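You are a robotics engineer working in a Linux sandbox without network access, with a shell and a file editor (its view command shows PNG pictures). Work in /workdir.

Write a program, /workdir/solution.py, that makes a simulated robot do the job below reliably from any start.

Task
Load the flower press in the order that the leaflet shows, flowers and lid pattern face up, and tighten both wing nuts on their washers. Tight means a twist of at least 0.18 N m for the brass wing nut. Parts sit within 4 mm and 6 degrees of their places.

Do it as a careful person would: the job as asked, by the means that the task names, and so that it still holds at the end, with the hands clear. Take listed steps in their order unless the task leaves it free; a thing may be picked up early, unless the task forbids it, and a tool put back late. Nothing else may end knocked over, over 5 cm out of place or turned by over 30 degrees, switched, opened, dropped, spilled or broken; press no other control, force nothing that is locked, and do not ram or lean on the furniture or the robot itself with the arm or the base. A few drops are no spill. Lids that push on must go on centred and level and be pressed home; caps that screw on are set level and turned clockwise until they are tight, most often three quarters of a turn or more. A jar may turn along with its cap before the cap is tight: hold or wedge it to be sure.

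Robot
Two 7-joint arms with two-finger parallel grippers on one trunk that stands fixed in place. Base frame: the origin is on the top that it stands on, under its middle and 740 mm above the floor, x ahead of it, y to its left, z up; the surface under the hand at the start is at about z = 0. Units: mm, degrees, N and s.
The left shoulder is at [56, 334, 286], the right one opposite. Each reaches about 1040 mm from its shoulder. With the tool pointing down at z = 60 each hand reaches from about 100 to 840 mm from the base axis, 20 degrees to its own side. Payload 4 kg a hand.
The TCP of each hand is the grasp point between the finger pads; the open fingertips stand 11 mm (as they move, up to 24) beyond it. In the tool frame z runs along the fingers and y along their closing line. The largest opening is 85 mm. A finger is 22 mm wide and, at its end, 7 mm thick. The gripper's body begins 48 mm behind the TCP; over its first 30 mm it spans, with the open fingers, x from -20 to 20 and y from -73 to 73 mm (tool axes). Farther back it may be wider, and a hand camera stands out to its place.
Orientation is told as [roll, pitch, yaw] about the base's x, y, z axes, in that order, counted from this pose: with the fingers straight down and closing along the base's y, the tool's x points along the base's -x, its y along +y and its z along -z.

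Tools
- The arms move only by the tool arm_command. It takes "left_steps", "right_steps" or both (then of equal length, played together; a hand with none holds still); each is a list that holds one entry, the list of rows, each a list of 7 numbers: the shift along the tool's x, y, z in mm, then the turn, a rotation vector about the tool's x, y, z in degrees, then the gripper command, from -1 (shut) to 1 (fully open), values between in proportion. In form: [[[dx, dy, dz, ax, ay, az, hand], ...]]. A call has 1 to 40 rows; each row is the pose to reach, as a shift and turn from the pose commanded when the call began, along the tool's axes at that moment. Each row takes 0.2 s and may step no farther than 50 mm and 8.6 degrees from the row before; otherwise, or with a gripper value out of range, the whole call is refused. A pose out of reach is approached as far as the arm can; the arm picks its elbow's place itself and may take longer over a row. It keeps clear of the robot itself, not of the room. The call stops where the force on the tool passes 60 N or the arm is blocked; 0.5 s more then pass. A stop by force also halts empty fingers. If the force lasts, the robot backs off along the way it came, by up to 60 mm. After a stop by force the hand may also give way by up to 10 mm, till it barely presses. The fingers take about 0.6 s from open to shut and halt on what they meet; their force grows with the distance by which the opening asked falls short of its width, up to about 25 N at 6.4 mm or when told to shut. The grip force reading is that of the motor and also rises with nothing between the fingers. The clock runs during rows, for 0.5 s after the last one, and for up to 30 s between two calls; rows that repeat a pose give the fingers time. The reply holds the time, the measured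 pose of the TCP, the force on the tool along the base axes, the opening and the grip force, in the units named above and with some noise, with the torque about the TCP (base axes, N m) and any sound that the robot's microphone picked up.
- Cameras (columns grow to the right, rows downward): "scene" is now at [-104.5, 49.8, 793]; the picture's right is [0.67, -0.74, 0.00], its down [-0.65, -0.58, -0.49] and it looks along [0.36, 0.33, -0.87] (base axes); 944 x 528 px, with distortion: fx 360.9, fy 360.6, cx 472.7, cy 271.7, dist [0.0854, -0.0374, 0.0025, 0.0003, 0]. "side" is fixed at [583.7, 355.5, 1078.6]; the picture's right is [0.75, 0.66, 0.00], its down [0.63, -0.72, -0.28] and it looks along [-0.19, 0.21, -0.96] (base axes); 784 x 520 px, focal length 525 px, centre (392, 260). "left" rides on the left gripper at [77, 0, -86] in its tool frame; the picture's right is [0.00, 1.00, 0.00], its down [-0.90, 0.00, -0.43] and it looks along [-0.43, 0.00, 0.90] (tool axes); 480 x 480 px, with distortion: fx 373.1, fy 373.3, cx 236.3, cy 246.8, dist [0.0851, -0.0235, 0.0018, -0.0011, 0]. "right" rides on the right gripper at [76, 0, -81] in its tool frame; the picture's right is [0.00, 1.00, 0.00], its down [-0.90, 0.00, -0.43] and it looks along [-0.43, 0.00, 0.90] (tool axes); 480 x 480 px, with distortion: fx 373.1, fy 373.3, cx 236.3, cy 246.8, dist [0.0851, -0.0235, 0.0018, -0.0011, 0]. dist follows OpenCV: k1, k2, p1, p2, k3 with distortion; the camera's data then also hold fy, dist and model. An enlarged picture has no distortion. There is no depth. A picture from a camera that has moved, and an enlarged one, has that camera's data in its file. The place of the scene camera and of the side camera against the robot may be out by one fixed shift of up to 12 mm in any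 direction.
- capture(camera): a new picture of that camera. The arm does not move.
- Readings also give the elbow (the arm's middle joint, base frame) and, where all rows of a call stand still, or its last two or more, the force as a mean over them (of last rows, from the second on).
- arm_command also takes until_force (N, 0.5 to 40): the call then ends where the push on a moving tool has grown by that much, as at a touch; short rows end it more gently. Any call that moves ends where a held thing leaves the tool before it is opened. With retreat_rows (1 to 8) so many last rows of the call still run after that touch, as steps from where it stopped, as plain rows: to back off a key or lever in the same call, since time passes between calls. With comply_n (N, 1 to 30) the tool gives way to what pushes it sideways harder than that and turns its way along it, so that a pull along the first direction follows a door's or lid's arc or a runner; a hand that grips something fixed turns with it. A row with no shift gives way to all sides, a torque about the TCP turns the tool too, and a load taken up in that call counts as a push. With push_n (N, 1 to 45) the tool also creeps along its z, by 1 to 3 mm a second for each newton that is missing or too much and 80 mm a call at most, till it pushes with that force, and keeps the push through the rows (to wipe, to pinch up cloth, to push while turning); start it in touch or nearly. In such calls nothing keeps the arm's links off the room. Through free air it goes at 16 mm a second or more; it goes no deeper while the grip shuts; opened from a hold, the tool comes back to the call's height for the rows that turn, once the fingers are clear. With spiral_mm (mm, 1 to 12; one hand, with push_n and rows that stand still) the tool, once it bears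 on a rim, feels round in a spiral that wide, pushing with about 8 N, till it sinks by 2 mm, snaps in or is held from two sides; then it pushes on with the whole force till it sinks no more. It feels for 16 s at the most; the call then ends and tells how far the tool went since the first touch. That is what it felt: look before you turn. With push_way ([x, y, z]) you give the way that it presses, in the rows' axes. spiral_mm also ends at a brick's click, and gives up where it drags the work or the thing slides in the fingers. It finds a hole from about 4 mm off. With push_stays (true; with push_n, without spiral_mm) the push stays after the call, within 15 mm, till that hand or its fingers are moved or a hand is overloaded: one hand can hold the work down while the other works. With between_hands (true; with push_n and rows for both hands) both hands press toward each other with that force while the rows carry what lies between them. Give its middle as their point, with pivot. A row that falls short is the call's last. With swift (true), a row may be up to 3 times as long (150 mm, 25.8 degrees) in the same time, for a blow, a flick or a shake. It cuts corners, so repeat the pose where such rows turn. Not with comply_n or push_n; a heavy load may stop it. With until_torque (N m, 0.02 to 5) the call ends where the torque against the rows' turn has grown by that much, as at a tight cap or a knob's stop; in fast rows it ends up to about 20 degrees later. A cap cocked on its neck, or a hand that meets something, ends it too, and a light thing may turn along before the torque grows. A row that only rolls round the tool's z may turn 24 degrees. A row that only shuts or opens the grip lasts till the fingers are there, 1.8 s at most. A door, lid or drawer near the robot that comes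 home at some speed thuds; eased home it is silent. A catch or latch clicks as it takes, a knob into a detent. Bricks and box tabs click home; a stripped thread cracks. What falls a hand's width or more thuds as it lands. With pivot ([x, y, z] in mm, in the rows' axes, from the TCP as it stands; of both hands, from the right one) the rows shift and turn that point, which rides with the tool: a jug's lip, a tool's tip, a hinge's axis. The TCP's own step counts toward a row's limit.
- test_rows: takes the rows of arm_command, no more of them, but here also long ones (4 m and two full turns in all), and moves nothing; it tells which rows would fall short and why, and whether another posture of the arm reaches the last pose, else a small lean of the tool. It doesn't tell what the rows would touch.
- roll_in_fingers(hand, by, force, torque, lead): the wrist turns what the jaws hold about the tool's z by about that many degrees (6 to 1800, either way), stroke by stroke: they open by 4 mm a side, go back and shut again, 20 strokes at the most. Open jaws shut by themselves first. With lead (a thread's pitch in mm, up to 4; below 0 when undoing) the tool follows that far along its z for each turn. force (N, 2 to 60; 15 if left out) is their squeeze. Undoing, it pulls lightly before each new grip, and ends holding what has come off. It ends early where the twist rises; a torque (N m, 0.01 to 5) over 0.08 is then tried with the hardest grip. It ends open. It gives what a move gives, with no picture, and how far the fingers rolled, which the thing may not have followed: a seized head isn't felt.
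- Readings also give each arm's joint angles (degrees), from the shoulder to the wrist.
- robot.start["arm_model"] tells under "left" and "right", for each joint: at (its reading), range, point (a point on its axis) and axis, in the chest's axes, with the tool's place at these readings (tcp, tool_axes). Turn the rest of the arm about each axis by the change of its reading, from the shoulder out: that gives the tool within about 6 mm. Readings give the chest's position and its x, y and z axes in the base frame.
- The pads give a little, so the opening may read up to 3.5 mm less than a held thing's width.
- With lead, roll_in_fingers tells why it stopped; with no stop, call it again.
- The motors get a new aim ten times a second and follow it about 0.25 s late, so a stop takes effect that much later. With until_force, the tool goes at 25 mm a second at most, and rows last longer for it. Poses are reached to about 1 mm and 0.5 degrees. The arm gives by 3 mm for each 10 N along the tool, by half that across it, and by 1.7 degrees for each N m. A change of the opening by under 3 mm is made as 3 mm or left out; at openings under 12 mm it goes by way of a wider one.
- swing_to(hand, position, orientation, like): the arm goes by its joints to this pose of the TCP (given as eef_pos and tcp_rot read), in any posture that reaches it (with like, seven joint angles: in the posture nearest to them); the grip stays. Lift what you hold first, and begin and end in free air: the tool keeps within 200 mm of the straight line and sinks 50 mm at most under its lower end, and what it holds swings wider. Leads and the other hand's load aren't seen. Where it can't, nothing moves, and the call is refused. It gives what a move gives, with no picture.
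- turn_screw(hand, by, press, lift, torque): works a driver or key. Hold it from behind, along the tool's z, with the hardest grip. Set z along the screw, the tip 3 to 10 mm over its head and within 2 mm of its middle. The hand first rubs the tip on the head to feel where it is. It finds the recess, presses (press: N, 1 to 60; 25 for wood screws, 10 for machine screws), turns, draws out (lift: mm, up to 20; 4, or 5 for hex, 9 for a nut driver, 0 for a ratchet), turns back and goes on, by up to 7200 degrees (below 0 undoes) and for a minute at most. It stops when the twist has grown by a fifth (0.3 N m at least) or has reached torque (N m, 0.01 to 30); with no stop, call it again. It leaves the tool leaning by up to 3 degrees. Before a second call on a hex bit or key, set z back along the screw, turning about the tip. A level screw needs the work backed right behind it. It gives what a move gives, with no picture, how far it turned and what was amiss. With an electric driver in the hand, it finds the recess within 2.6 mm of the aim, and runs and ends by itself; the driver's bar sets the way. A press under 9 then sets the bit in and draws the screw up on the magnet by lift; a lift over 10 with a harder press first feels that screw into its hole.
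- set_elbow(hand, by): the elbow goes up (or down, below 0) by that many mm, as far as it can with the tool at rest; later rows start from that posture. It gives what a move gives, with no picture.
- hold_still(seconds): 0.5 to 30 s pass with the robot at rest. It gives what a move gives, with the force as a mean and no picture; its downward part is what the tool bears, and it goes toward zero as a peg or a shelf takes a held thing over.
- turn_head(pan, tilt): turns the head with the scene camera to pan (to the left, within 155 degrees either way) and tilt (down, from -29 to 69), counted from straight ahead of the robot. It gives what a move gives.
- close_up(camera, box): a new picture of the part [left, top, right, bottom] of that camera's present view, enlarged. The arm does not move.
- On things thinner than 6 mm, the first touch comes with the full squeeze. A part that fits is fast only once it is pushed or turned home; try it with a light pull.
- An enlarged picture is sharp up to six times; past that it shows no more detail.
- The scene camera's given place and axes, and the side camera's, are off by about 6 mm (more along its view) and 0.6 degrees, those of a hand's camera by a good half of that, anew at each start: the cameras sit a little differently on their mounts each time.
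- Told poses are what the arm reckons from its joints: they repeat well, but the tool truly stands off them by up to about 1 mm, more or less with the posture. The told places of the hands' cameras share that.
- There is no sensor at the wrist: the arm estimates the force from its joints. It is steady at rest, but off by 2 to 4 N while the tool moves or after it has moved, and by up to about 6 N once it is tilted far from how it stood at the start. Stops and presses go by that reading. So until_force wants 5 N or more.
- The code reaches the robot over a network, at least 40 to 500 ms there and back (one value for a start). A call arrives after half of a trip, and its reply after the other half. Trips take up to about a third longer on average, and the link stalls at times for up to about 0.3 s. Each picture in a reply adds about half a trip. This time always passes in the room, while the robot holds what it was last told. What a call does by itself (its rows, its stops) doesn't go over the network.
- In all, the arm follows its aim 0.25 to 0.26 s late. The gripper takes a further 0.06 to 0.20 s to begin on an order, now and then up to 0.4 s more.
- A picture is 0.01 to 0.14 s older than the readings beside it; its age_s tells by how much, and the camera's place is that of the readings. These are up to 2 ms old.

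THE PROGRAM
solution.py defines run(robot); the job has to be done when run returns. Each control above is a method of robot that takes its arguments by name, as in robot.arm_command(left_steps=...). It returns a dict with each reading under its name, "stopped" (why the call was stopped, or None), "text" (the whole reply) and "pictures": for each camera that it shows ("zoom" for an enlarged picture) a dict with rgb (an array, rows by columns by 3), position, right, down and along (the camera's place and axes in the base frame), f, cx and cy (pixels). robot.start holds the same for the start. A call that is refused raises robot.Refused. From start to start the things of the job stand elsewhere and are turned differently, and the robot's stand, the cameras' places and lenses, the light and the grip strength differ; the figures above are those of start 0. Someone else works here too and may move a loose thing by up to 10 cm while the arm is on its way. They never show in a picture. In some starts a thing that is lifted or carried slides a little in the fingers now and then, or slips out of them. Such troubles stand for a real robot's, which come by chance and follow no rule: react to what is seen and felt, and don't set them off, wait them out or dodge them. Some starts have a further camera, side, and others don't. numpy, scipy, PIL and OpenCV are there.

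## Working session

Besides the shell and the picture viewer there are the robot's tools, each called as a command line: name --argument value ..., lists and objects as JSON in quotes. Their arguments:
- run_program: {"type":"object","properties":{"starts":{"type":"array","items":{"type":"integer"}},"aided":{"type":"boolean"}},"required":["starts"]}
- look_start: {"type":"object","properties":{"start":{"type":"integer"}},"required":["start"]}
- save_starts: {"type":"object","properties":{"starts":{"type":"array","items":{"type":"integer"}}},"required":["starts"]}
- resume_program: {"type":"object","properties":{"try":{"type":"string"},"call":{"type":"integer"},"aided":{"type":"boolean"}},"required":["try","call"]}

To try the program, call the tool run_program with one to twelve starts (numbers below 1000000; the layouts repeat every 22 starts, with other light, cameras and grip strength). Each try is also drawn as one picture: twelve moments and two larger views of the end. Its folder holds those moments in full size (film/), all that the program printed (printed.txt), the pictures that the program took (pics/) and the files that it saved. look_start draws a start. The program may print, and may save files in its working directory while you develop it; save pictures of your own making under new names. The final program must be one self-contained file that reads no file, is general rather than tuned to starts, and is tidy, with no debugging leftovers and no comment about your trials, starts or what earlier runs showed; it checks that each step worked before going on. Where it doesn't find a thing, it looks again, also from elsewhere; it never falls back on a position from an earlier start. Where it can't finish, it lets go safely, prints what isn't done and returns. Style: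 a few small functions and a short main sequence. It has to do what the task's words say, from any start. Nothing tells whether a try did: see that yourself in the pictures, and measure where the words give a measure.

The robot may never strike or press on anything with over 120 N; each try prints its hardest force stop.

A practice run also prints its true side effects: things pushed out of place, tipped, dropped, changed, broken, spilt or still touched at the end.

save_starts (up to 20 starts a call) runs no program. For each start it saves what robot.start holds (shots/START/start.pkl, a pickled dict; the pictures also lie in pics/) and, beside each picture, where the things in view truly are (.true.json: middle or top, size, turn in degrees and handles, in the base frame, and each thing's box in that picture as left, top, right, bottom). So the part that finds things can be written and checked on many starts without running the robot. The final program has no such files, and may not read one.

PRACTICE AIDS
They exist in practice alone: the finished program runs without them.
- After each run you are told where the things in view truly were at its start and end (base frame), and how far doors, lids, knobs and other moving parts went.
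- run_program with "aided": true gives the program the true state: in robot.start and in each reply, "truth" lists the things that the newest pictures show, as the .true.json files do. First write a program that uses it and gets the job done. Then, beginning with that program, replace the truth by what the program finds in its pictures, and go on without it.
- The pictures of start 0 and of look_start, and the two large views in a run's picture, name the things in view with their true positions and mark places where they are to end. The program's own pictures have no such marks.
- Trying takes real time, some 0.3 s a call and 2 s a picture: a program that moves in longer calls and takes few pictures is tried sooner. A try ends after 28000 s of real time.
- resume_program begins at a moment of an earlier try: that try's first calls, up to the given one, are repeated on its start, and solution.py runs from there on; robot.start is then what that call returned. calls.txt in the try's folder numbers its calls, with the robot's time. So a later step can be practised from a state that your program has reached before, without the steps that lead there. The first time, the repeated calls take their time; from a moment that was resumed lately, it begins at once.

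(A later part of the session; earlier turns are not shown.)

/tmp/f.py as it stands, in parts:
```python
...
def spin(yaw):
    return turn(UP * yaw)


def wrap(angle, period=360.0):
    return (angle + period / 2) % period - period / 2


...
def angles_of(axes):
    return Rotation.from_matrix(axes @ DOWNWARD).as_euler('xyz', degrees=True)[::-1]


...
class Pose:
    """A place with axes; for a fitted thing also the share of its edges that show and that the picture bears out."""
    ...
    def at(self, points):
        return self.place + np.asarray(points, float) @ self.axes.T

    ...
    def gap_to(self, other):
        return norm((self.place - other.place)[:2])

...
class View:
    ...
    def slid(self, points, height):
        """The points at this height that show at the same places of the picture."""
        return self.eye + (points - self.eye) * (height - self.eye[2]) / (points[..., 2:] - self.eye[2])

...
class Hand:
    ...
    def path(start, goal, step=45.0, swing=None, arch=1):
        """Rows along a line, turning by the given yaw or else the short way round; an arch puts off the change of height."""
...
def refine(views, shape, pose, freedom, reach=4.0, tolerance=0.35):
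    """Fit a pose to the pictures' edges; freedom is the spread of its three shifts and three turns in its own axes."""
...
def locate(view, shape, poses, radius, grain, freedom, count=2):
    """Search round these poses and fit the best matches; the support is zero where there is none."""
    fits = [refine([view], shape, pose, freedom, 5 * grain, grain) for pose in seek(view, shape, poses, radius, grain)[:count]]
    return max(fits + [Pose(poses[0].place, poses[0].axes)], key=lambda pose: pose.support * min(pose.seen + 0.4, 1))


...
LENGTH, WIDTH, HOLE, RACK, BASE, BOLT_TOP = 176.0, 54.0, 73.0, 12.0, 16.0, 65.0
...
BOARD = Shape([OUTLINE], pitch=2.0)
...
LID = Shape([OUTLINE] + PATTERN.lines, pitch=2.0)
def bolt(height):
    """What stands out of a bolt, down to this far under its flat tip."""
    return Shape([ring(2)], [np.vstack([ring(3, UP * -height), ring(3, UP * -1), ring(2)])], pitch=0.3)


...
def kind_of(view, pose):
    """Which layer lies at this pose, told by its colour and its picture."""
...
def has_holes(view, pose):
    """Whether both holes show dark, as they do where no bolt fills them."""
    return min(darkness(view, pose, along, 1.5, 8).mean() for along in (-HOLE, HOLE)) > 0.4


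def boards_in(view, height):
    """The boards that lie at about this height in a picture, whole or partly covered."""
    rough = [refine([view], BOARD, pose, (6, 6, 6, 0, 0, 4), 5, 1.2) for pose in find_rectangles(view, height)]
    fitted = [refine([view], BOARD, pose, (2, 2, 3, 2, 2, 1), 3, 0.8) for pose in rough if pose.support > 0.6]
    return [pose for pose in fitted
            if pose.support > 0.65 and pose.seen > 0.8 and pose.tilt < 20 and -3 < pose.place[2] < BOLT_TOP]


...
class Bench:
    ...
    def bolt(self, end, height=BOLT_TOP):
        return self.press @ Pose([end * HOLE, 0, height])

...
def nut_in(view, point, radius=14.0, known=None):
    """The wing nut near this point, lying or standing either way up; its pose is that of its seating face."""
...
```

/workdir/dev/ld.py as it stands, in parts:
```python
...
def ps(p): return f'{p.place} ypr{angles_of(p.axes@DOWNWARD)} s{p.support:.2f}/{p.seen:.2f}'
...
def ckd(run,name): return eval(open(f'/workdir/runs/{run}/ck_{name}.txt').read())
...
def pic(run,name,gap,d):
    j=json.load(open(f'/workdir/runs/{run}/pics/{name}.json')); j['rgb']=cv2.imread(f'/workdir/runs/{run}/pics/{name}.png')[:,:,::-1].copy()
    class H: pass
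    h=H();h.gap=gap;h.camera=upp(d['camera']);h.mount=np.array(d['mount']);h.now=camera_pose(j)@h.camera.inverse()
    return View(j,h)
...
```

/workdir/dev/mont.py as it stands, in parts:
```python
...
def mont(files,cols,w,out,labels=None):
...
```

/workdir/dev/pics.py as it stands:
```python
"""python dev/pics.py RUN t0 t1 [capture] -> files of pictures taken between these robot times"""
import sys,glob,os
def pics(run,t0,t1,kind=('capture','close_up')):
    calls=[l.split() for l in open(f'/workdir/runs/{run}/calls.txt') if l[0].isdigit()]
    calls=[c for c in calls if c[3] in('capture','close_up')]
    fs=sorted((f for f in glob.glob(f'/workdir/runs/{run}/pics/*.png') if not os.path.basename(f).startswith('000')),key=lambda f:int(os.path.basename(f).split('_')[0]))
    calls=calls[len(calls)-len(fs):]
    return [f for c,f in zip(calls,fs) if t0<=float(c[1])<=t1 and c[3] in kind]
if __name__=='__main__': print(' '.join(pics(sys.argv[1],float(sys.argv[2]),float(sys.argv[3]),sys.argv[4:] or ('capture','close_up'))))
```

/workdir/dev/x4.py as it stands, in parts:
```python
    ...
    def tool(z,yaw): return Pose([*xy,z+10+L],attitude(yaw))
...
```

```bash
cd /workdir && cat > dev/t92.py <<'E'
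exec(open('/workdir/dev/t70.py').read().split("if __name__")[0])
import warnings; warnings.simplefilter('ignore')
from multiprocessing import Pool
def job(run):
    calls=[l.split() for l in open(f'/workdir/runs/{run}/calls.txt') if l[0].isdigit() and l.split()[3]!='hold_still']
    t=''.join({'arm_command':'a','capture':'C','close_up':'z','set_elbow':'e','swing_to':'s'}[c[3]] for c in calls)
    fs=sorted((f for f in glob.glob(f'/workdir/runs/{run}/pics/*.png') if not os.path.basename(f).startswith('000')),key=lambda f:int(os.path.basename(f).split('_')[0]))
    idx=np.cumsum([c in 'Cz' for c in t]); idx=idx-idx[-1]+len(fs)-1
    nm=lambda i:os.path.basename(fs[idx[i]])[:-4]
    starts=[m.start()+1 for m in re.finditer(r'(?=zaae?a?a?Czaaaaaaa?Caaaaa?C)',t) if m.start()>len(t)/2]
    ends=[m.end() for m in re.finditer(r'(Caa|Caaaaaaaa)Ca{4,7}e?a?Cz',t) if m.start()>len(t)/2]
    out=[]
    for i,kind in sorted([(i,'set') for i in starts]+[(i,'end') for i in ends]):
        v,z=pic(run,nm(i-2),45,d0),pic(run,nm(i-1),45,d0)
        guess=z.slid(z.eye+z.axes@np.append((np.array(z.rgb.shape[:2])/2-z.centre)/z.focal,1),66)
        nut=nut_in(z,guess,6)
        yaw=angles_of(v.tool.axes)[0]+90
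        mid=v.tool.at([30,0,80]); mid[2]=52.6
        lid=locate(v,LID,[Pose(mid,spin(yaw+k)) for k in range(-20,21,2)],40,1.0,(2,2,3,0,0,2))
        out.append((kind,calls[i-1][0],round(wrap(nut.yaw-lid.yaw,180)),round(wrap(lid.yaw,180),1),round(nut.support,2),round(lid.support,2)))
    s=run+' '+' '.join(l.split()[-3] for l in open(f'/workdir/runs/{run}/printed.txt') if 'tight at' in l)
    last=None
    for o in out:
        if o[0]=='set': last=o; s+=f'\n    set@{o[1]} press {o[3]}'
        elif last: s+=f' -> end@{o[1]} press {o[3]} turned {(last[2]-o[2]-2050+90)%180+2050-90} ({o[4]},{o[5]})'
    return s
if __name__=='__main__':
    runs=[os.path.basename(r) for p in sys.argv[1:] for r in sorted(glob.glob(f'/workdir/runs/{p}_start*')) if os.path.exists(r+'/calls.txt')]
    with Pool(8) as p:
        for o in p.imap(job,runs): print(o)
E
python dev/t92.py 060 2>&1 | tail -50
```

```text
060_start68 0.37 0.35
    set@518 press 0.2 -> end@664 press -2.7 turned 2027 (0.95,0.99)
    set@767 press -2.9 -> end@945 press -1.8 turned 2032 (0.96,0.98)
060_start69 0.38 0.38
    set@468 press 5.4 -> end@646 press 4.9 turned 2030 (0.95,0.99)
    set@718 press 4.9 -> end@899 press 4.4 turned 2050 (0.96,0.99)
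060_start70 0.43 0.36
    set@740 press -3.4 -> end@952 press -4.9 turned 2038 (0.95,0.99)
060_start71 0.38 0.37
    set@552 press 5.6 -> end@701 press 4.2 turned 2049 (0.95,1.0)
    set@773 press 4.3 -> end@954 press 1.2 turned 2047 (0.95,1.0)
060_start72 0.36 0.37
    set@640 press 24.4 -> end@852 press 23.0 turned 2039 (0.96,0.98)
060_start74 0.39 0.39
    set@650 press -10.1 -> end@825 press -10.9 turned 2009 (0.95,0.98)
060_start76 0.36 0.38
    set@700 press -11.1 -> end@881 press -12.2 turned 2049 (0.95,0.98)
060_start77 0.37 0.38
    set@627 press 82.6 -> end@812 press 72.1 turned 2060 (0.94,0.99)
060_start78 0.40 0.44
    set@691 press -82.5 -> end@939 press -87.7 turned 2066 (0.93,0.99)
060_start79 0.36 0.27
    set@702 press 44.3 -> end@918 press 27.7 turned 2032 (0.91,0.98) -> end@958 press 13.6 turned 2048 (0.95,0.99)
060_start80 0.38 0.38
    set@647 press -1.1 -> end@828 press -0.2 turned 2051 (0.97,0.99)
060_start83 0.39 0.43
    set@464 press 22.0 -> end@643 press 21.2 turned 2028 (0.95,1.0)
    set@714 press 21.3 -> end@892 press 20.0 turned 2028 (0.95,0.99)
```

```bash
cd /workdir && python - <<'E'
import sys; sys.path.insert(0,'dev')
from pics import pics
calls=[l.split() for l in open('runs/060_start71/calls.txt') if l[0].isdigit()]
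caps=[(c[0],float(c[1])) for c in calls if c[3]=='capture']
print([(a,int(b)) for a,b in caps if 200<b<1000])
E
cat dev/mont.py | head -20
```

```text
[('104', 200), ('106', 205), ('113', 217), ('118', 223), ('120', 231), ('122', 248), ('124', 267), ('126', 289), ('138', 324), ('142', 329), ('144', 334), ('146', 340), ('148', 347), ('150', 354), ('152', 360), ('154', 367), ('156', 374), ('161', 383), ('163', 391), ('165', 408), ('170', 420), ('173', 428), ('177', 432), ('186', 450), ('190', 455), ('192', 460), ('194', 468), ('199', 475), ('201', 482), ('203', 498), ('208', 510), ('210', 514), ('215', 522), ('220', 529), ('225', 539), ('230', 547), ('235', 554), ('237', 564), ('239', 579), ('244', 591), ('246', 596), ('251', 604), ('256', 611), ('261', 621), ('266', 629), ('271', 641), ('273', 645), ('278', 653), ('283', 660), ('288', 670), ('293', 681), ('298', 693), ('300', 698), ('305', 705), ('310', 712), ('315', 722), ('320', 730), ('325', 742), ('327', 746), ('332', 754), ('337', 762), ('342', 771), ('347', 779), ('352', 791), ('354', 795), ('359', 803), ('364', 810), ('369', 819), ('374', 825), ('382', 835), ('389', 845), ('393', 854), ('399', 864), ('402', 868), ('409', 877), ('413', 882), ('417', 887), ('424', 897), ('427', 903), ('434', 913), ('440', 922), ('444', 931), ('450', 940), ('453', 945), ('460', 954), ('464', 959), ('467', 963), ('470', 970), ('473', 976), ('484', 999)]
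import cv2,sys,numpy as np,os
def mont(files,cols,w,out,labels=None):
    ims=[]
    for i,f in enumerate(files):
        im=cv2.imread(f) if isinstance(f,str) else f
        im=cv2.resize(im,(w,int(im.shape[0]*w/im.shape[1])),interpolation=cv2.INTER_AREA if w<im.shape[1] else cv2.INTER_CUBIC)
        cv2.putText(im,labels[i] if labels else (os.path.basename(f) if isinstance(f,str) else str(i)),(4,16),0,0.5,(0,0,255),2)
        ims.append(im)
    h=max(i.shape[0] for i in ims)
    rows=(len(ims)+cols-1)//cols
    M=np.zeros((rows*h,cols*w,3),np.uint8)
    for i,im in enumerate(ims):
        M[i//cols*h:i//cols*h+im.shape[0],i%cols*w:i%cols*w+w]=im
    cv2.imwrite(out,M)
if __name__=='__main__':
    mont(sys.argv[4:],int(sys.argv[2]),int(sys.argv[3]),sys.argv[1])
```

```bash
cd /workdir && python - <<'E'
import sys; sys.path.insert(0,'dev')
from pics import pics
from mont import mont
calls=[l.split() for l in open('runs/060_start71/calls.txt') if l[0].isdigit()]
ts=[int(float(c[1])) for c in calls if c[3]=='capture' and 420<=float(c[1])<=905]
fs=pics('060_start71',420,905,('capture',))
keep=[k for k,t in enumerate(ts) if t<=660 or t>=825]
mont([fs[k] for k in keep],9,170,'view/b.png',[str(ts[k]) for k in keep])
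E
```

```text
(no output)
```

View /workdir/view/b.png

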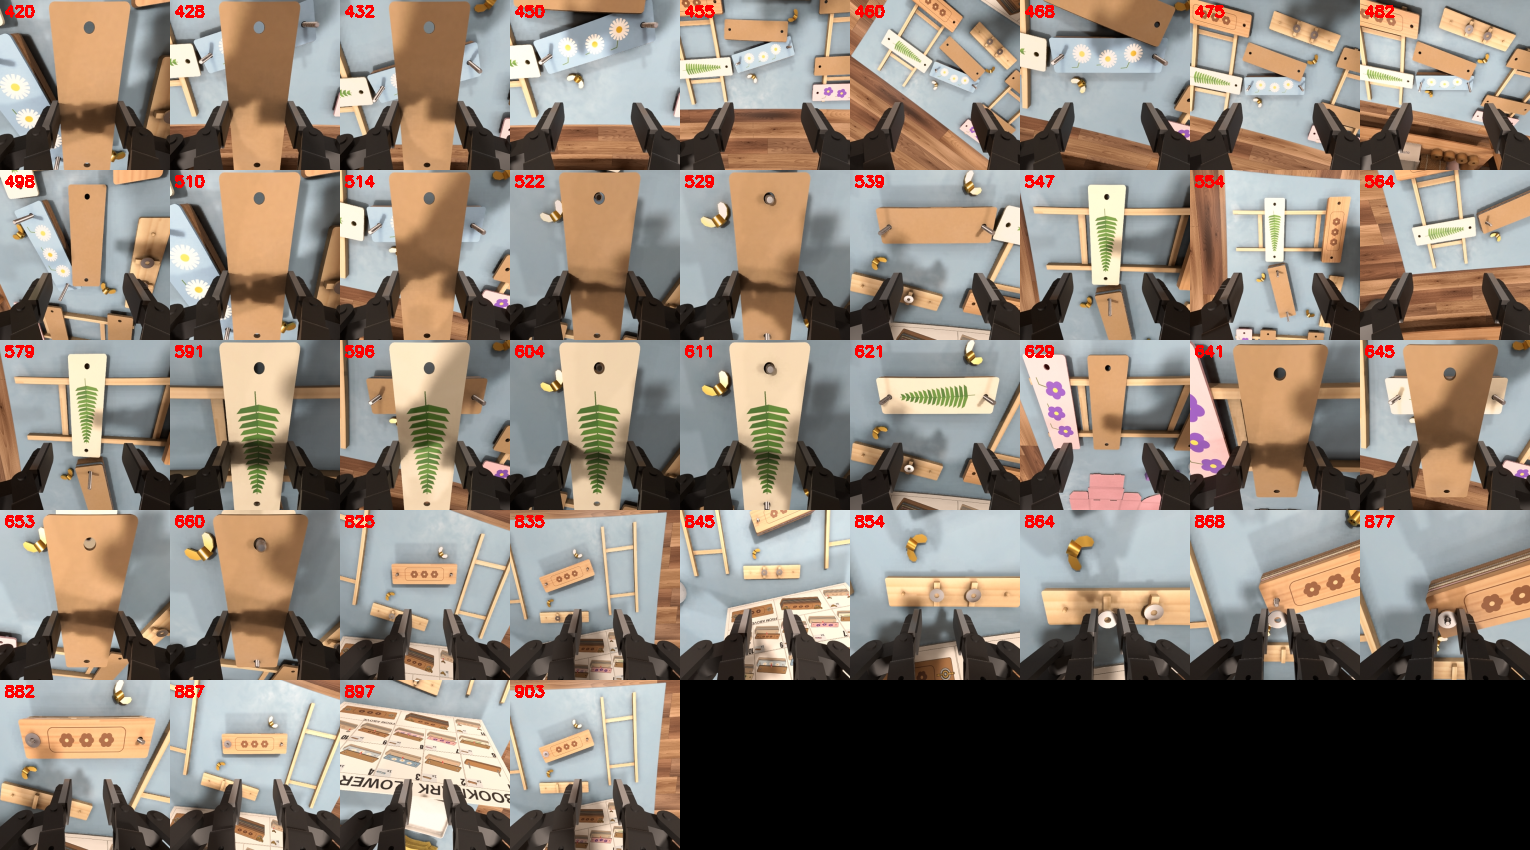

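```bash
cd /workdir && python - <<'E'
import sys; sys.path.insert(0,'dev')
from pics import pics
from mont import mont
calls=[l.split() for l in open('runs/060_start71/calls.txt') if l[0].isdigit()]
ts=[int(float(c[1])) for c in calls if c[3]=='capture' and 180<=float(c[1])<=421]
fs=pics('060_start71',180,421,('capture',))
mont(fs,6,250,'view/b.png',[str(t) for t in ts])
print(' '.join(f'{c[0]}:{float(c[1]):.0f}:{c[3][:3]}' for c in calls if 195<float(c[1])<425))
E
```

```text
101:196:arm 102:198:arm 103:200:arm 104:200:cap 105:205:arm 106:205:cap 107:206:clo 108:207:clo 109:210:arm 110:212:arm 111:213:arm 112:217:arm 113:217:cap 114:218:clo 115:219:clo 116:221:arm 117:223:arm 118:224:cap 119:231:arm 120:231:cap 121:248:arm 122:248:cap 123:267:arm 124:268:cap 125:289:arm 126:290:cap 127:292:arm 128:299:arm 129:300:arm 130:303:arm 131:304:arm 132:309:arm 133:310:arm 134:312:arm 135:313:arm 136:322:arm 137:324:set 138:324:cap 139:325:clo 140:325:clo 141:328:arm 142:329:cap 143:334:arm 144:334:cap 145:340:arm 146:340:cap 147:347:arm 148:347:cap 149:354:arm 150:354:cap 151:360:arm 152:360:cap 153:367:arm 154:367:cap 155:374:arm 156:374:cap 157:378:arm 158:380:arm 159:381:arm 160:383:arm 161:384:cap 162:391:arm 163:391:cap 164:408:arm 165:409:cap 166:414:arm 167:416:arm 168:418:arm 169:420:arm 170:421:cap
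```

View /workdir/view/b.png

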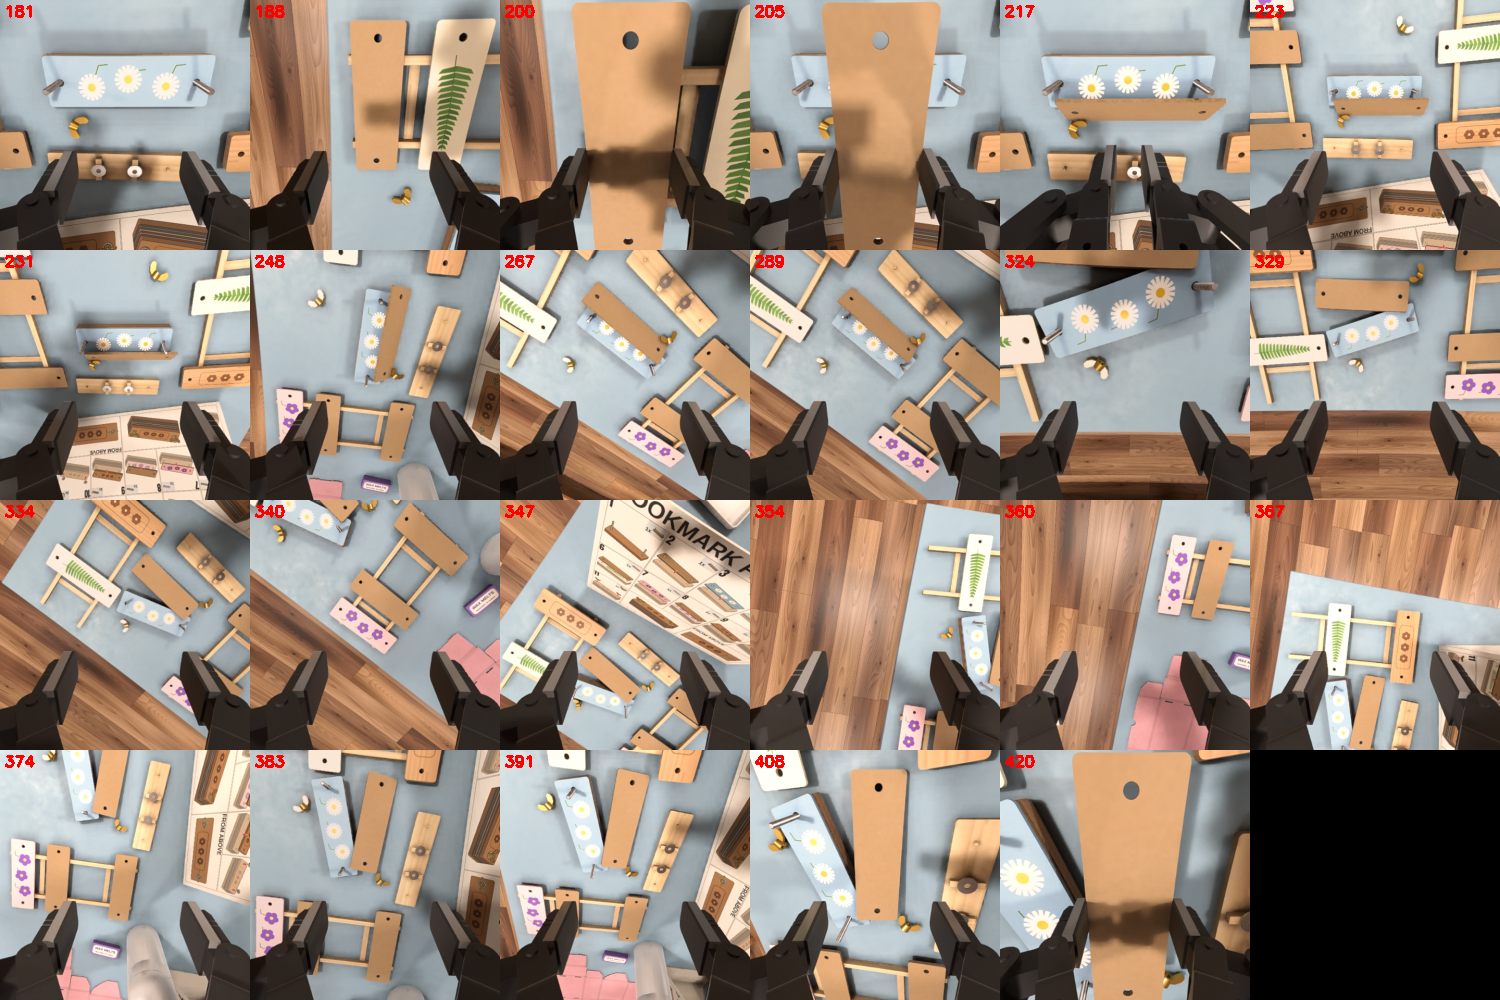

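```bash
cd /workdir && cat src/b_fit.py src/c_boards.py; cat dev/dbg.py
```

```text
# Fitting shapes to pictures

class Shape:
    """What draws a thing's edges in a picture: closed lines, and the outlines of convex solids."""

    def __init__(self, lines=(), solids=(), pitch=1.0):
        self.lines, self.solids, self.pitch = list(lines), list(solids), pitch

    def edges(self, view, pose):
        """Points on the edges in the thing's own frame, and the edges' normals in the picture."""
        drawn = [view.project(pose.at(solid)).astype(np.float32) for solid in self.solids]
        orders = [cv2.convexHull(flat, returnPoints=False)[:, 0] for flat in drawn]
        points, normals = [], []
        lines = [line for line in self.lines if not orders or line[0, 2] < pose.inverse().at(view.eye)[2]]
        for k, loop in enumerate([solid[order] for solid, order in zip(self.solids, orders)] + lines):
            loop = np.vstack([loop, loop[:1]])
            way = np.append(0, np.cumsum(norm(np.diff(loop, axis=0), axis=1)))
            marks = np.arange(self.pitch / 2, way[-1] - 0.05, self.pitch)
            here, ahead = (np.stack([np.interp(marks + d, way, c) for c in loop.T], -1) for d in (0, 0.05))
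            flat = view.project(pose.at(here))
            along = view.project(pose.at(ahead)) - flat
            keep = norm(along, axis=1) > 0.3 * np.percentile(norm(along, axis=1), 90) + 1e-9
            for j, order in enumerate(orders):
                if j != k < len(orders):
                    keep &= np.array([cv2.pointPolygonTest(drawn[j][order], tuple(p), False) < 0 for p in flat], bool)
            points.append(here[keep])
            normals.append(along[keep, ::-1] * [1, -1] / norm(along[keep], axis=1)[:, None])
        return np.vstack(points), np.vstack(normals)


def nearest_edges(view, flat, normals, reach):
    """How far along each normal the best colour edge lies (pixels), how strong it is, and whether it shows."""
    steps = np.arange(-np.ceil(reach) - 3, np.ceil(reach) + 3.1, 0.5)
    lines = flat[:, None] + normals[:, None] * steps[:, None]
    beside = normals[:, None, ::-1] * [1, -1]
    colours = sum(view.pixels(lines + beside * k) for k in (-1, 0, 1)) / 3
    slope = norm(ndimage.gaussian_filter1d(colours, 1.6, axis=1, order=1), axis=2) * 2
    peaks = (slope >= np.roll(slope, 1, 1)) & (slope >= np.roll(slope, -1, 1)) & (np.abs(steps) <= reach)
    best = np.clip(np.argmax(peaks * np.sqrt(slope) * (1 - 0.5 * (steps / (reach + 1)) ** 2), axis=1), 1, len(steps) - 2)
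    low, top, high = (slope[np.arange(len(flat)), best + k] for k in (-1, 0, 1))
    shift = steps[best] + 0.25 * np.clip((high - low) / np.maximum(2 * top - low - high, 1e-6), -1, 1)
    return shift, top * peaks.any(1), view.sees(lines[:, [3, len(steps) // 2, -4]]).all(1)


def refine(views, shape, pose, freedom, reach=4.0, tolerance=0.35):
    """Fit a pose to the pictures' edges; freedom is the spread of its three shifts and three turns in its own axes."""
    freedom = np.array(freedom, float)
    free = np.flatnonzero(freedom)

    def moved(values):
        change = np.zeros(6)
        change[free] = values * freedom[free]
        return pose @ Pose(change[:3], turn(change[3:]))

    def misfit(values):
        now = moved(values)
        return np.concatenate([((view.project(now.at(points)) - goal) * normals).sum(1)
                               for view, points, goal, normals in matches] + [values])

    values = np.zeros(len(free))
    for span in (reach, reach, reach / 2, reach / 4, 0, 0):
        now, matches, hits, total = moved(values), [], [], 1
        for view in views:
            scale = view.focal[0] / norm(now.place - view.eye)
            points, normals = shape.edges(view, now)
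            flat = view.project(now.at(points))
            shift, strength, shows = nearest_edges(view, flat, normals, max(span * scale, 2 * tolerance * scale, 2.0))
            good, unit = shows & (strength > 2.5), max(max(tolerance, span / 3) * scale, 0.7)
            matches.append((view, points[good], (flat + normals * shift[:, None])[good], normals[good] / unit))
            hits.append((good & (np.abs(shift) < unit))[shows])
            total += len(points)
        values = optimize.least_squares(misfit, values, loss='cauchy', f_scale=0.6, max_nfev=8).x
    hits, result = np.concatenate(hits), moved(values)
    result.support, result.seen = hits.sum() / max(len(hits), 8), len(hits) / total
    return result


def seek(view, shape, poses, radius, grain):
    """Where the picture's edges match the shape in one of these poses, shifted level by up to a radius; the best first."""
    centre = poses[0].place
    size = int(max(norm(part, axis=1).max() for part in shape.lines + shape.solids) * 1.3 / grain) + 2
    x, y, colours, shows = view.plan(Pose(centre), [(round(radius / grain) + size) * grain] * 2, grain)
    smooth = cv2.GaussianBlur(np.sqrt(colours), (0, 0), 0.8)
    slopes = (cv2.Sobel(smooth, cv2.CV_32F, 1, 0) + 1j * cv2.Sobel(smooth, cv2.CV_32F, 0, 1)) / 8
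    field = (slopes ** 2).sum(2) / ((np.abs(slopes) ** 2).sum(2) + 0.012) * ndimage.binary_erosion(shows, iterations=2)
    stretch = view.project(centre + np.eye(3)[:2]) - view.project(centre)
    scores = []
    for pose in poses:
        points, normals = shape.edges(view, pose)
        cells = (view.slid(pose.at(points), centre[2]) - centre)[:, :2] / grain
        kernel = np.zeros((2 * size + 1, 2 * size + 1), complex)
        np.add.at(kernel, tuple(np.clip(cells.round().astype(int) + size, 0, 2 * size).T[::-1]),
                  np.exp(2j * np.angle(normals @ stretch.T @ [1, 1j])) / len(points))
        scores.append(cv2.filter2D(field.real, -1, kernel.real) + cv2.filter2D(field.imag, -1, kernel.imag))
    best, which = np.max(scores, 0) * (np.hypot(x, y) <= radius), np.argmax(scores, 0)
    peaks = np.argwhere((best == ndimage.maximum_filter(best, size // 2 + 1)) & (best > 0.15))
    peaks = sorted(map(tuple, peaks), key=lambda at: -best[at])
    return [Pose(poses[which[at]].place + [x[at], y[at], 0], poses[which[at]].axes, best[at]) for at in peaks[:12]]


def locate(view, shape, poses, radius, grain, freedom, count=2):
    """Search round these poses and fit the best matches; the support is zero where there is none."""
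    fits = [refine([view], shape, pose, freedom, 5 * grain, grain) for pose in seek(view, shape, poses, radius, grain)[:count]]
    return max(fits + [Pose(poses[0].place, poses[0].axes)], key=lambda pose: pose.support * min(pose.seen + 0.4, 1))


# The base and the layers

def rounded(length, width, radius=4.0):
    """The outline of a board's top face."""
    arc = ring(radius, count=12)
    signs = [(1, 1), (-1, 1), (-1, -1), (1, -1)]
    return np.vstack([arc[np.arange(3 * k, 3 * k + 4) % 12] + [x * (length / 2 - radius), y * (width / 2 - radius), 0]
                      for k, (x, y) in enumerate(signs)])


LENGTH, WIDTH, HOLE, RACK, BASE, BOLT_TOP = 176.0, 54.0, 73.0, 12.0, 16.0, 65.0
DECK_LENGTH, DECK_WIDTH, DECK, RIB = 190.0, 44.0, 8.0, 15.0
THICKNESS = {'card': 4.4, 'daisy': 3.0, 'fern': 3.0, 'viola': 3.0, 'lid': 10.0}
UNDERSIDE = {'card': 'card', 'daisy': 'plain', 'fern': 'plain', 'viola': 'plain', 'lid': 'card'}
LEAFLET_ORDER = ['card', 'daisy', 'card', 'fern', 'card', 'viola', 'card', 'lid']
ENDS = [('first', -1), ('second', 1)]
FACE = block(range(-88, 89, 8), range(-24, 25, 8), [0])
OUTLINE = rounded(LENGTH, WIDTH)
BOARD = Shape([OUTLINE], pitch=2.0)
LAYER = Shape([OUTLINE, ring(4, (HOLE, 0, 0)), ring(4, (-HOLE, 0, 0))])
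FLOWER = ring(1, count=36) * np.tile([10.4, 10.2, 9.6, 8.7, 9.6, 10.2], 6)[:, None]
PATTERN = Shape([rounded(105, 34.4, 7)] + [FLOWER + [x, 0, 0] for x in (-27.5, 0, 27.5)], pitch=2.0)
LID = Shape([OUTLINE] + PATTERN.lines, pitch=2.0)


def bolt(height):
    """What stands out of a bolt, down to this far under its flat tip."""
    return Shape([ring(2)], [np.vstack([ring(3, UP * -height), ring(3, UP * -1), ring(2)])], pitch=0.3)


BOLT_END = bolt(3)


def find_rectangles(view, height, length=LENGTH, width=WIDTH, grain=2.0):
    """Level rectangles of this size in the picture, the best first."""
    centre = view.middle(height)
    half = min(0.95 * norm(centre - view.eye), 440)
    _, _, colours, shows = view.plan(Pose(centre), (half, half), grain / 2)
    size = (len(shows) // 2, len(shows) // 2)
    colours = cv2.resize(np.sqrt(colours), size, interpolation=cv2.INTER_AREA)
    shows = cv2.erode(cv2.resize(shows.astype(np.float32), size), np.ones((3, 3)))
    slopes = [cv2.Sobel(colours, cv2.CV_32F, *order) / 8 for order in ((1, 0), (0, 1))]
    long, short = round(length / grain / 2), round(width / grain / 2)
    best, best_yaw = np.zeros(size, np.float32), np.zeros(size, np.float32)
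    for yaw in np.arange(0, 180, 2.5):
        cos, sin = np.float32(np.cos(np.radians(yaw))), np.float32(np.sin(np.radians(yaw)))
        along, across = (norm(slopes[0] * a + slopes[1] * b, axis=2) for a, b in ((cos, sin), (-sin, cos)))
        twist = cv2.getRotationMatrix2D((size[0] / 2, size[0] / 2), yaw, 1)
        sides = []
        for edge, window, offset, axis in ((across - 2 * along, (2 * long - 4, 1), short, 0),
                                           (along - 2 * across, (1, 2 * short - 4), long, 1)):
            edge = cv2.warpAffine(np.clip(edge / 0.25, 0, 1) * shows, twist, size)
            edge = cv2.blur(edge, window, borderType=cv2.BORDER_CONSTANT)
            sides += [np.roll(edge, offset, axis), np.roll(edge, -offset, axis)]
        score = np.sqrt(sides[0] * sides[1] + 1e-6) * (0.2 + 0.4 * (sides[2] + sides[3]))
        score = cv2.warpAffine(score, twist, size, flags=cv2.WARP_INVERSE_MAP | cv2.INTER_LINEAR)
        best_yaw[score > best] = yaw
        best = np.maximum(best, score)
    peaks = np.argwhere((best == ndimage.maximum_filter(best, int(40 / grain))) & (best > 0.3))
    peaks = sorted(peaks, key=lambda peak: -best[tuple(peak)])[:14]
    return [Pose(centre + [(col + 0.25) * grain - half, (row + 0.25) * grain - half, 0], spin(best_yaw[row, col]))
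            for row, col in peaks]


def kind_of(view, pose):
    """Which layer lies at this pose, told by its colour and its picture."""
    x, y, colours, shows = view.plan(pose, (86, 24))
    logs = np.log(colours + 8)
    border, middle = shows & ((np.abs(y) > 21) | (np.abs(x) > 80)), shows & (np.abs(x) < 50) & (np.abs(y) < 12)
    if middle.sum() < 1500 or border.sum() < 300:
        return None
    ground = np.median(logs[border], axis=0)
    red, green, blue = (logs[middle] - ground).T
    if np.percentile(blue - green, 80) > 0.25:
        return 'viola'
    if np.percentile(green - (red + blue) / 2, 80) > 0.12:
        return 'fern'
    if ground[2] - ground[0] > -0.18:
        return 'daisy' if np.percentile(red - blue, 98) > 0.25 else 'plain'
    if ground[2] - ground[1] > -0.08:
        return 'plain'
    ink = np.median([darkness(view, pose, along, 6, 13.5) for along in (-27, 0, 27)])
    return 'lid' if ink + refine([view], PATTERN, pose, (1, 1, 0, 0, 0, 0.5), 2, 0.8).support > 0.8 else 'card'


def is_covered(view, pose):
    """Whether something of another colour lies across a board; brown that the light washes out does not count."""
    x, y, colours, _ = view.plan(pose, (86, 24))
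    parts = [colours[(np.abs(y) > 20) & (np.abs(x - along) < 12)] for along in range(-72, 73, 24)]
    red, _, blue = np.array([np.median(part, axis=0) for part in parts]).T
    hues = np.log((blue + 8) / (red + 8))
    return bool(np.any((hues > hues.min() + 0.31) & ((red < 245) | (blue > 235))))


def darkness(view, pose, along, inner, outer):
    """How much darker a board is on a small circle than on a larger one round it, in each colour."""
    rings = [np.log(view.pixels(view.project(pose.at(ring(radius, (along, 0, 0))))) + 8) for radius in (outer, inner)]
    return np.median(rings[0], axis=0) - np.median(rings[1], axis=0)


def has_holes(view, pose):
    """Whether both holes show dark, as they do where no bolt fills them."""
    return min(darkness(view, pose, along, 1.5, 8).mean() for along in (-HOLE, HOLE)) > 0.4


def boards_in(view, height):
    """The boards that lie at about this height in a picture, whole or partly covered."""
    rough = [refine([view], BOARD, pose, (6, 6, 6, 0, 0, 4), 5, 1.2) for pose in find_rectangles(view, height)]
    fitted = [refine([view], BOARD, pose, (2, 2, 3, 2, 2, 1), 3, 0.8) for pose in rough if pose.support > 0.6]
    return [pose for pose in fitted
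            if pose.support > 0.65 and pose.seen > 0.8 and pose.tilt < 20 and -3 < pose.place[2] < BOLT_TOP]


def leaning_boards(view, point):
    """Rough poses of the boards that lie round a point in a picture, level or leaning on something."""
    boards = []
    for height, tilts in ((4, [(0, 0)]), (18, [(0, 0), (30, 0), (0, 16)]),
                          (28, [(48, 0), (62, 0)]), (50, [(0, 0), (12, 0), (0, 16)])):
        tilts = sorted({(way * roll, way * pitch, 0) for roll, pitch in tilts for way in (-1, 1)})
        for first in range(0, 180, 30):
            poses = [Pose([*point[:2], height], spin(yaw) @ turn(tilt)) for yaw in range(first, first + 30, 5) for tilt in tilts]
            boards += seek(view, BOARD, poses, 140, 2.5)[:3]
    boards = sorted(boards, key=lambda pose: -pose.support)[:28]
    boards = [refine([view], BOARD, pose, (8, 8, 15, 15, 10, 5) if pose.place[2] > 4 else (6, 6, 0, 0, 0, 4), 7, 1.5)
              for pose in boards]
    return [pose for pose in boards if pose.support > 0.55]


def layers_in(views, rough):
    """Those of these rough poses that fit a layer's face in all the pictures, each with its kind."""
    def facing(pose, view):
        return pose.axes[:, 2] @ (view.eye - pose.place) / norm(view.eye - pose.place)

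    def frontal(pose):
        return max(views, key=partial(facing, pose))

    boards = [refine(views, BOARD, pose, (8, 8, 15, 15, 10, 5), 6, 1.2) for pose in rough]
    boards = [pose for pose in boards if pose.support > 0.5 and min(facing(pose, view) for view in views) > 0.3]
    boards = [refine(views, LAYER, pose, (3, 3, 6, 6, 6, 2), 2, 0.7) for pose in boards]
    boards = [pose for pose in boards if pose.support > 0.62 and pose.seen > 0.7 and -4 < pose.place[2] < BOLT_TOP + 20]
    boards = [pose for pose in boards if min(norm(darkness(frontal(pose), pose, along, 2, 7)) for along in (-HOLE, HOLE)) > 0.2
              or pose.tilt > 35 and refine(views, BOARD, pose, np.ones(6), 1.5, 0.7).support > 0.83]
    best = [pose for pose in boards
            if pose is max((other for other in boards if other.gap_to(pose) < 12), key=lambda other: other.support)]
    return [(kind_of(frontal(pose), pose), pose) for pose in best]


def board_on_edge(views, point, top, thickness):
    """A side of a board that stands on a long edge round a point, no higher than on the stack; None if there is none."""
    slab, rough = Shape([], [np.vstack([OUTLINE, OUTLINE - UP * thickness])], pitch=2.0), []
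    for ground, first in ((ground, first) for ground in (0, top) for first in (0, 60, 120)):
        poses = [Pose([*point[:2], ground + WIDTH / 2], spin(yaw) @ turn([roll, 0, 0]))
                 for yaw in range(first, first + 60, 4) for roll in (72, 90, 108)]
        rough += [pose for view in views for pose in seek(view, slab, poses, 110, 2.0)[:2]]
    rough = sorted(rough, key=lambda pose: -pose.support)[:16]
    boards = [refine(views, slab, refine(views, slab, pose, (8, 4, 8, 12, 4, 2), 7, 1.2), (3, 2, 3, 5, 2, 1), 2.5, 0.7)
              for pose in rough]
    log('edge?', [ps(pose) for pose in sorted(boards, key=lambda pose: -pose.support)[:1]])
    boards = [pose for pose in boards if pose.support > 0.77 and -3 < pose.at(OUTLINE)[:, 2].min() < top + 6]
    return max(boards, key=lambda pose: pose.support, default=None)


def bolt_tip(hand, view, guess, radius=6.0):
    """The flat tip of a bolt near this pose, found in an enlarged picture."""
    close = hand.enlarge(view, guess.place, radius + 10)
    return locate(close, BOLT_END, [guess], radius, 0.15, (0.5, 0.5, 0, 0, 0, 0))


def bolts_in(hand, view, guess):
    """The press as its two bolts show it, their known spacing giving the height; None if they are not there."""
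    tips = [bolt_tip(hand, view, guess @ Pose([x, 0, BOLT_TOP])) for x in (-HOLE, HOLE)]
    line = tips[1].place - tips[0].place
    middle = view.eye + (tips[0].place + line / 2 - view.eye) * 2 * HOLE / norm(line)
    press = Pose(middle - UP * BOLT_TOP, spin(bearing(line)))
    log('bolts', ps(press), [round(tip.support, 2) for tip in tips], round(norm(line), 2))
    return press if min(tip.support for tip in tips) > 0.6 and abs(norm(line) - 2 * HOLE) < 5 else None


import pickle as _pk
np.set_printoptions(precision=2,suppress=True,linewidth=200)
_N=[0]
def save(view,name,**extra):
    _N[0]+=1
    d={k:v for k,v in view.__dict__.items() if k not in('colour','clear')}
    d.update(tool=(view.tool.place,view.tool.axes),told=(view.told.place,view.told.axes),**extra)
    _pk.dump(d,open(f'v{_N[0]:03d}_{name}.pkl','wb'))
LOG=open('log.txt','w')
def log(*a):
    print(*a,file=LOG,flush=True)
def ps(p): return f'{p.place} ypr{angles_of(p.axes@DOWNWARD)} s{p.support:.2f}/{p.seen:.2f}'
def say(h,tag):
    log(f"{h.reply['time']:.0f}s",tag,h.now.place,angles_of(h.now.axes).round(1),'err',h.now.place-h.aim.place,'gap',h.gap,'F',h.force,'T',h.torque,'q',h.joints.round().astype(int),(h.reply["stopped"] or "")[:100],"OOR"*("out of reach" in h.reply["text"]))
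def _pl(p): return None if p is None else [p.place.tolist(),np.asarray(p.axes).tolist()]
def _up(p): return None if p is None else Pose(p[0],np.array(p[1]))
def ck(b,name):
    h=b.hand
    d=dict(side=h.side,shoulder=h.shoulder.tolist(),mount=h.mount.tolist(),camera=_pl(h.camera),aim=_pl(h.aim),aim_gap=h.aim_gap,time=h.reply['time'],bench={})
    for k,v in b.__dict__.items():
        if isinstance(v,Pose): d['bench'][k]=('P',_pl(v))
        elif isinstance(v,(set,dict)): d['bench'][k]=('V',v)
        elif isinstance(v,np.ndarray): d['bench'][k]=('A',v.tolist())
        elif isinstance(v,(int,float,str,type(None))): d['bench'][k]=('V',float(v) if isinstance(v,float) else v)
    h.note(h.robot.hold_still(seconds=0.5))
    d['time']=h.reply['time']
    open(f'ck_{name}.txt','w').write(repr(d))
def resume(robot,d):
    h=Hand.__new__(Hand);h.robot=robot;h.side=d['side'];h.sign=1 if h.side=='left' else -1
    h.shoulder=np.array(d['shoulder']);h.burden=np.zeros((1,3));h.mount=np.array(d['mount']);h.camera=_up(d['camera'])
    h.note(robot.hold_still(seconds=0.5));h.aim=_up(d['aim']) or h.now;h.aim_gap=d['aim_gap']
    b=Bench(h)
    for k,(t,v) in d['bench'].items(): setattr(b,k,_up(v) if t=='P' else np.array(v) if t=='A' else v)
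    return b
```

```bash
cd /workdir && cat > dev/t93.py <<'E'
exec(open('/workdir/dev/ld.py').read())
from pics import pics
run='060_start71'
d0=ckd('044_start34','left0'); d0['mount']=[0]*6
calls=[l.split() for l in open(f'runs/{run}/calls.txt') if l[0].isdigit()]
ts=[int(float(c[1])) for c in calls if c[3]=='capture' and 320<=float(c[1])<=470]
fs=pics(run,320,470,('capture',))
top=23.4
for t,f in zip(ts,fs):
    if t in(408,420,428,432): continue
    v=pic(run,os.path.basename(f)[:-4],68,d0)
    print('==',t,v.eye)
    for pose in boards_in(v,BASE):
        if pose.gap_to(Pose([455,555,0]))>50: continue
        shaft=bolt(BOLT_TOP-top); tips=[pose@Pose([x,0,BOLT_TOP-top]) for x in(-HOLE,HOLE)]
        print('  board',kind_of(v,pose),ps(pose),[round(refine([v],shaft,tip,(1,1,0,0,0,0),1.5,.7).support,2) for tip in tips],has_holes(v,pose))
    t0=time.time()
    poses=[Pose([440,560,top],spin(y)) for y in range(0,180,3)]
    p=locate(v,BOARD,poses,50,1.5,(4,4,3,0,0,2),3)
    print('  locate',kind_of(v,p),ps(p),round(time.time()-t0,1))
E
python dev/t93.py
```

```text
== 324 [436.2 524.  232.9]
  board daisy [448.18 551.57  21.54] ypr[17.45  0.97 -0.13] s0.74/0.99 [np.float64(0.4), np.float64(0.26)] False
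  locate daisy [436.65 548.01  21.05] ypr[17.36  0.    0.  ] s0.91/0.95 0.6
== 329 [433.7 533.7 416.1]
  board daisy [436.53 546.89  21.46] ypr[17.38  0.05  0.19] s0.92/1.00 [np.float64(0.45), np.float64(0.66)] True
  locate daisy [436.52 546.91  21.49] ypr[17.37  0.    0.  ] s0.92/1.00 0.6
== 334 [555.7 520.2 491.1]
  board daisy [439.76 543.4   24.04] ypr[17.2  -1.51  0.27] s0.88/1.00 [np.float64(0.54), np.float64(0.62)] True
  locate daisy [439.62 543.66  21.95] ypr[17.35  0.    0.  ] s0.91/1.00 0.7
== 340 [256.6 546.6 490.7]
  locate daisy [438.16 544.36  22.28] ypr[17.39  0.    0.  ] s0.89/0.69 0.7
== 347 [601.6 254.9 491.1]
  board daisy [429.96 540.82  19.22] ypr[16.76 -0.79  0.76] s0.73/0.97 [np.float64(0.43), np.float64(0.59)] False
  locate daisy [430.79 540.05  20.74] ypr[17.23  0.    0.  ] s0.76/0.93 0.6
== 354 [485.1 803.2 489.7]
  board daisy [444.44 546.56  24.01] ypr[17.62 -0.73 -0.91] s0.87/0.90 [np.float64(0.91), np.float64(0.46)] False
  locate daisy [444.47 546.74  24.38] ypr[17.22  0.    0.  ] s0.89/0.89 0.5
== 360 [180.  782.6 491.4]
  locate None [440.  560.   23.4] ypr[0. 0. 0.] s0.00/0.00 0.5
== 367 [700.  508.5 489. ]
  board daisy [446.94 544.8   23.78] ypr[17.34 -0.26 -0.06] s0.85/0.81 [np.float64(0.66), np.float64(0.8)] False
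  locate daisy [446.74 544.8   23.58] ypr[17.38  0.    0.  ] s0.88/0.80 0.6
== 374 [365.3 435.5 490.2]
  locate daisy [444.94 543.67  23.7 ] ypr[17.43  0.    0.  ] s0.88/0.70 0.7
== 383 [467.2 479.  396. ]
  board daisy [444.4  544.74  21.03] ypr[17.43  0.13  0.97] s0.91/1.00 [np.float64(0.76), np.float64(0.7)] False
  locate daisy [444.34 544.74  21.27] ypr[17.38  0.    0.  ] s0.92/1.00 0.7
== 391 [603.6 503.1 356.3]
  board daisy [443.07 544.16  20.75] ypr[17.33 -0.45  0.26] s0.90/1.00 [np.float64(0.56), np.float64(0.88)] True
  locate daisy [442.84 544.33  20.02] ypr[17.41  0.    0.  ] s0.92/1.00 0.7
== 450 [436.7 524.6 232.8]
  board daisy [436.95 547.86  21.09] ypr[17.44  0.11  0.18] s0.88/0.96 [np.float64(0.89), np.float64(0.81)] False
  locate daisy [436.89 547.88  21.14] ypr[17.4  0.   0. ] s0.91/0.96 0.6
== 455 [433.7 532.8 416.5]
  board daisy [436.53 546.75  21.57] ypr[17.36 -0.06  0.1 ] s0.92/1.00 [np.float64(0.45), np.float64(0.62)] True
  locate daisy [436.55 546.77  21.62] ypr[17.35  0.    0.  ] s0.93/1.00 0.7
== 460 [555.8 520.2 490.9]
  board daisy [439.73 544.08  23.48] ypr[17.22 -1.12  0.73] s0.89/1.00 [np.float64(0.6), np.float64(0.75)] True
  locate daisy [439.66 544.28  22.12] ypr[17.32  0.    0.  ] s0.91/1.00 0.7
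== 468 [456.8 504.3 232.2]
  board daisy [442.73 548.46  20.34] ypr[17.48  0.38  1.65] s0.74/1.00 [np.float64(0.58), np.float64(0.45)] False
  board daisy [479.75 560.05  20.56] ypr[17.51  0.56  0.65] s0.69/0.94 [np.float64(0.46), np.float64(0.07)] False
  locate daisy [437.39 546.73  21.16] ypr[17.36  0.    0.  ] s0.88/1.00 0.7
```

```bash
cd /workdir && cat runs/04[0-5]_start*/log.txt runs/05[2-9]_start*/log.txt 2>/dev/null | grep '^  board' | awk '{print $NF, $(NF-1)}' | python -c "
import sys,numpy as np,collections
d=collections.defaultdict(list)
for l in sys.stdin:
    a,b=l.split(); d[a].append(float(b))
for k,v in d.items(): print(k,len(v),np.histogram(v,np.arange(0,1.01,.1))[0])
"; grep -c "" /dev/null; grep -l "not all that is needed\|press is not where" runs/0[4-6]*_start*/printed.txt
```

```text
True 1577 [  0  29 333 596 354 152  91  12  10   0]
False 2785 [ 56 299 801 797 438 188 110  36  50  10]
0
runs/040_start12/printed.txt
runs/040_start2/printed.txt
runs/040_start3/printed.txt
runs/040_start4/printed.txt
runs/042_start10/printed.txt
runs/042_start4/printed.txt
runs/043_start23/printed.txt
runs/043_start29/printed.txt
runs/043_start31/printed.txt
runs/044_start125/printed.txt
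runs/060_start71/printed.txt
```

```bash
cd /workdir && grep -h "tight at\|turns along" runs/04[3-9]_start*/printed.txt runs/05*_start*/printed.txt runs/06*_start*/printed.txt | awk '{print ($1=="A")? $(NF-2) : "along"}' | sort | uniq -c; grep -h "Trying again" runs/04[346]_start*/printed.txt runs/051_start*/printed.txt runs/060_start*/printed.txt | sort | uniq -c | sort -rn
```

```text
      1 0.27
      1 0.32
      3 0.35
     12 0.36
     16 0.37
     26 0.38
     17 0.39
     17 0.40
      9 0.41
      7 0.42
      6 0.43
      2 0.44
      5 0.45
      3 0.46
      1 along
     48 Trying again: the part has slipped out of the fingers.
     12 Trying again: the press is not where it was.
     10 Trying again: the arm does not get there.
      3 Trying again: the fingers closed on nothing.
      3 Trying again: the card layer is not where it was.
      2 Trying again: the layer does not lie on the stack.
      2 Trying again: the layer caught on a bolt.
      2 Trying again: the fern layer does not lie on a rack.
      2 Trying again: the card layer does not lie on a rack.
      2 Trying again: not all that is needed can be seen.
      1 Trying again: the viola layer does not lie on a rack.
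      1 Trying again: the press turns along before the nut is tight.
      1 Trying again: the nut is not where it was.
      1 Trying again: the nut did not stay upright.
      1 Trying again: the lid layer is not where it was.
      1 Trying again: the daisy layer does not lie on a rack.
```

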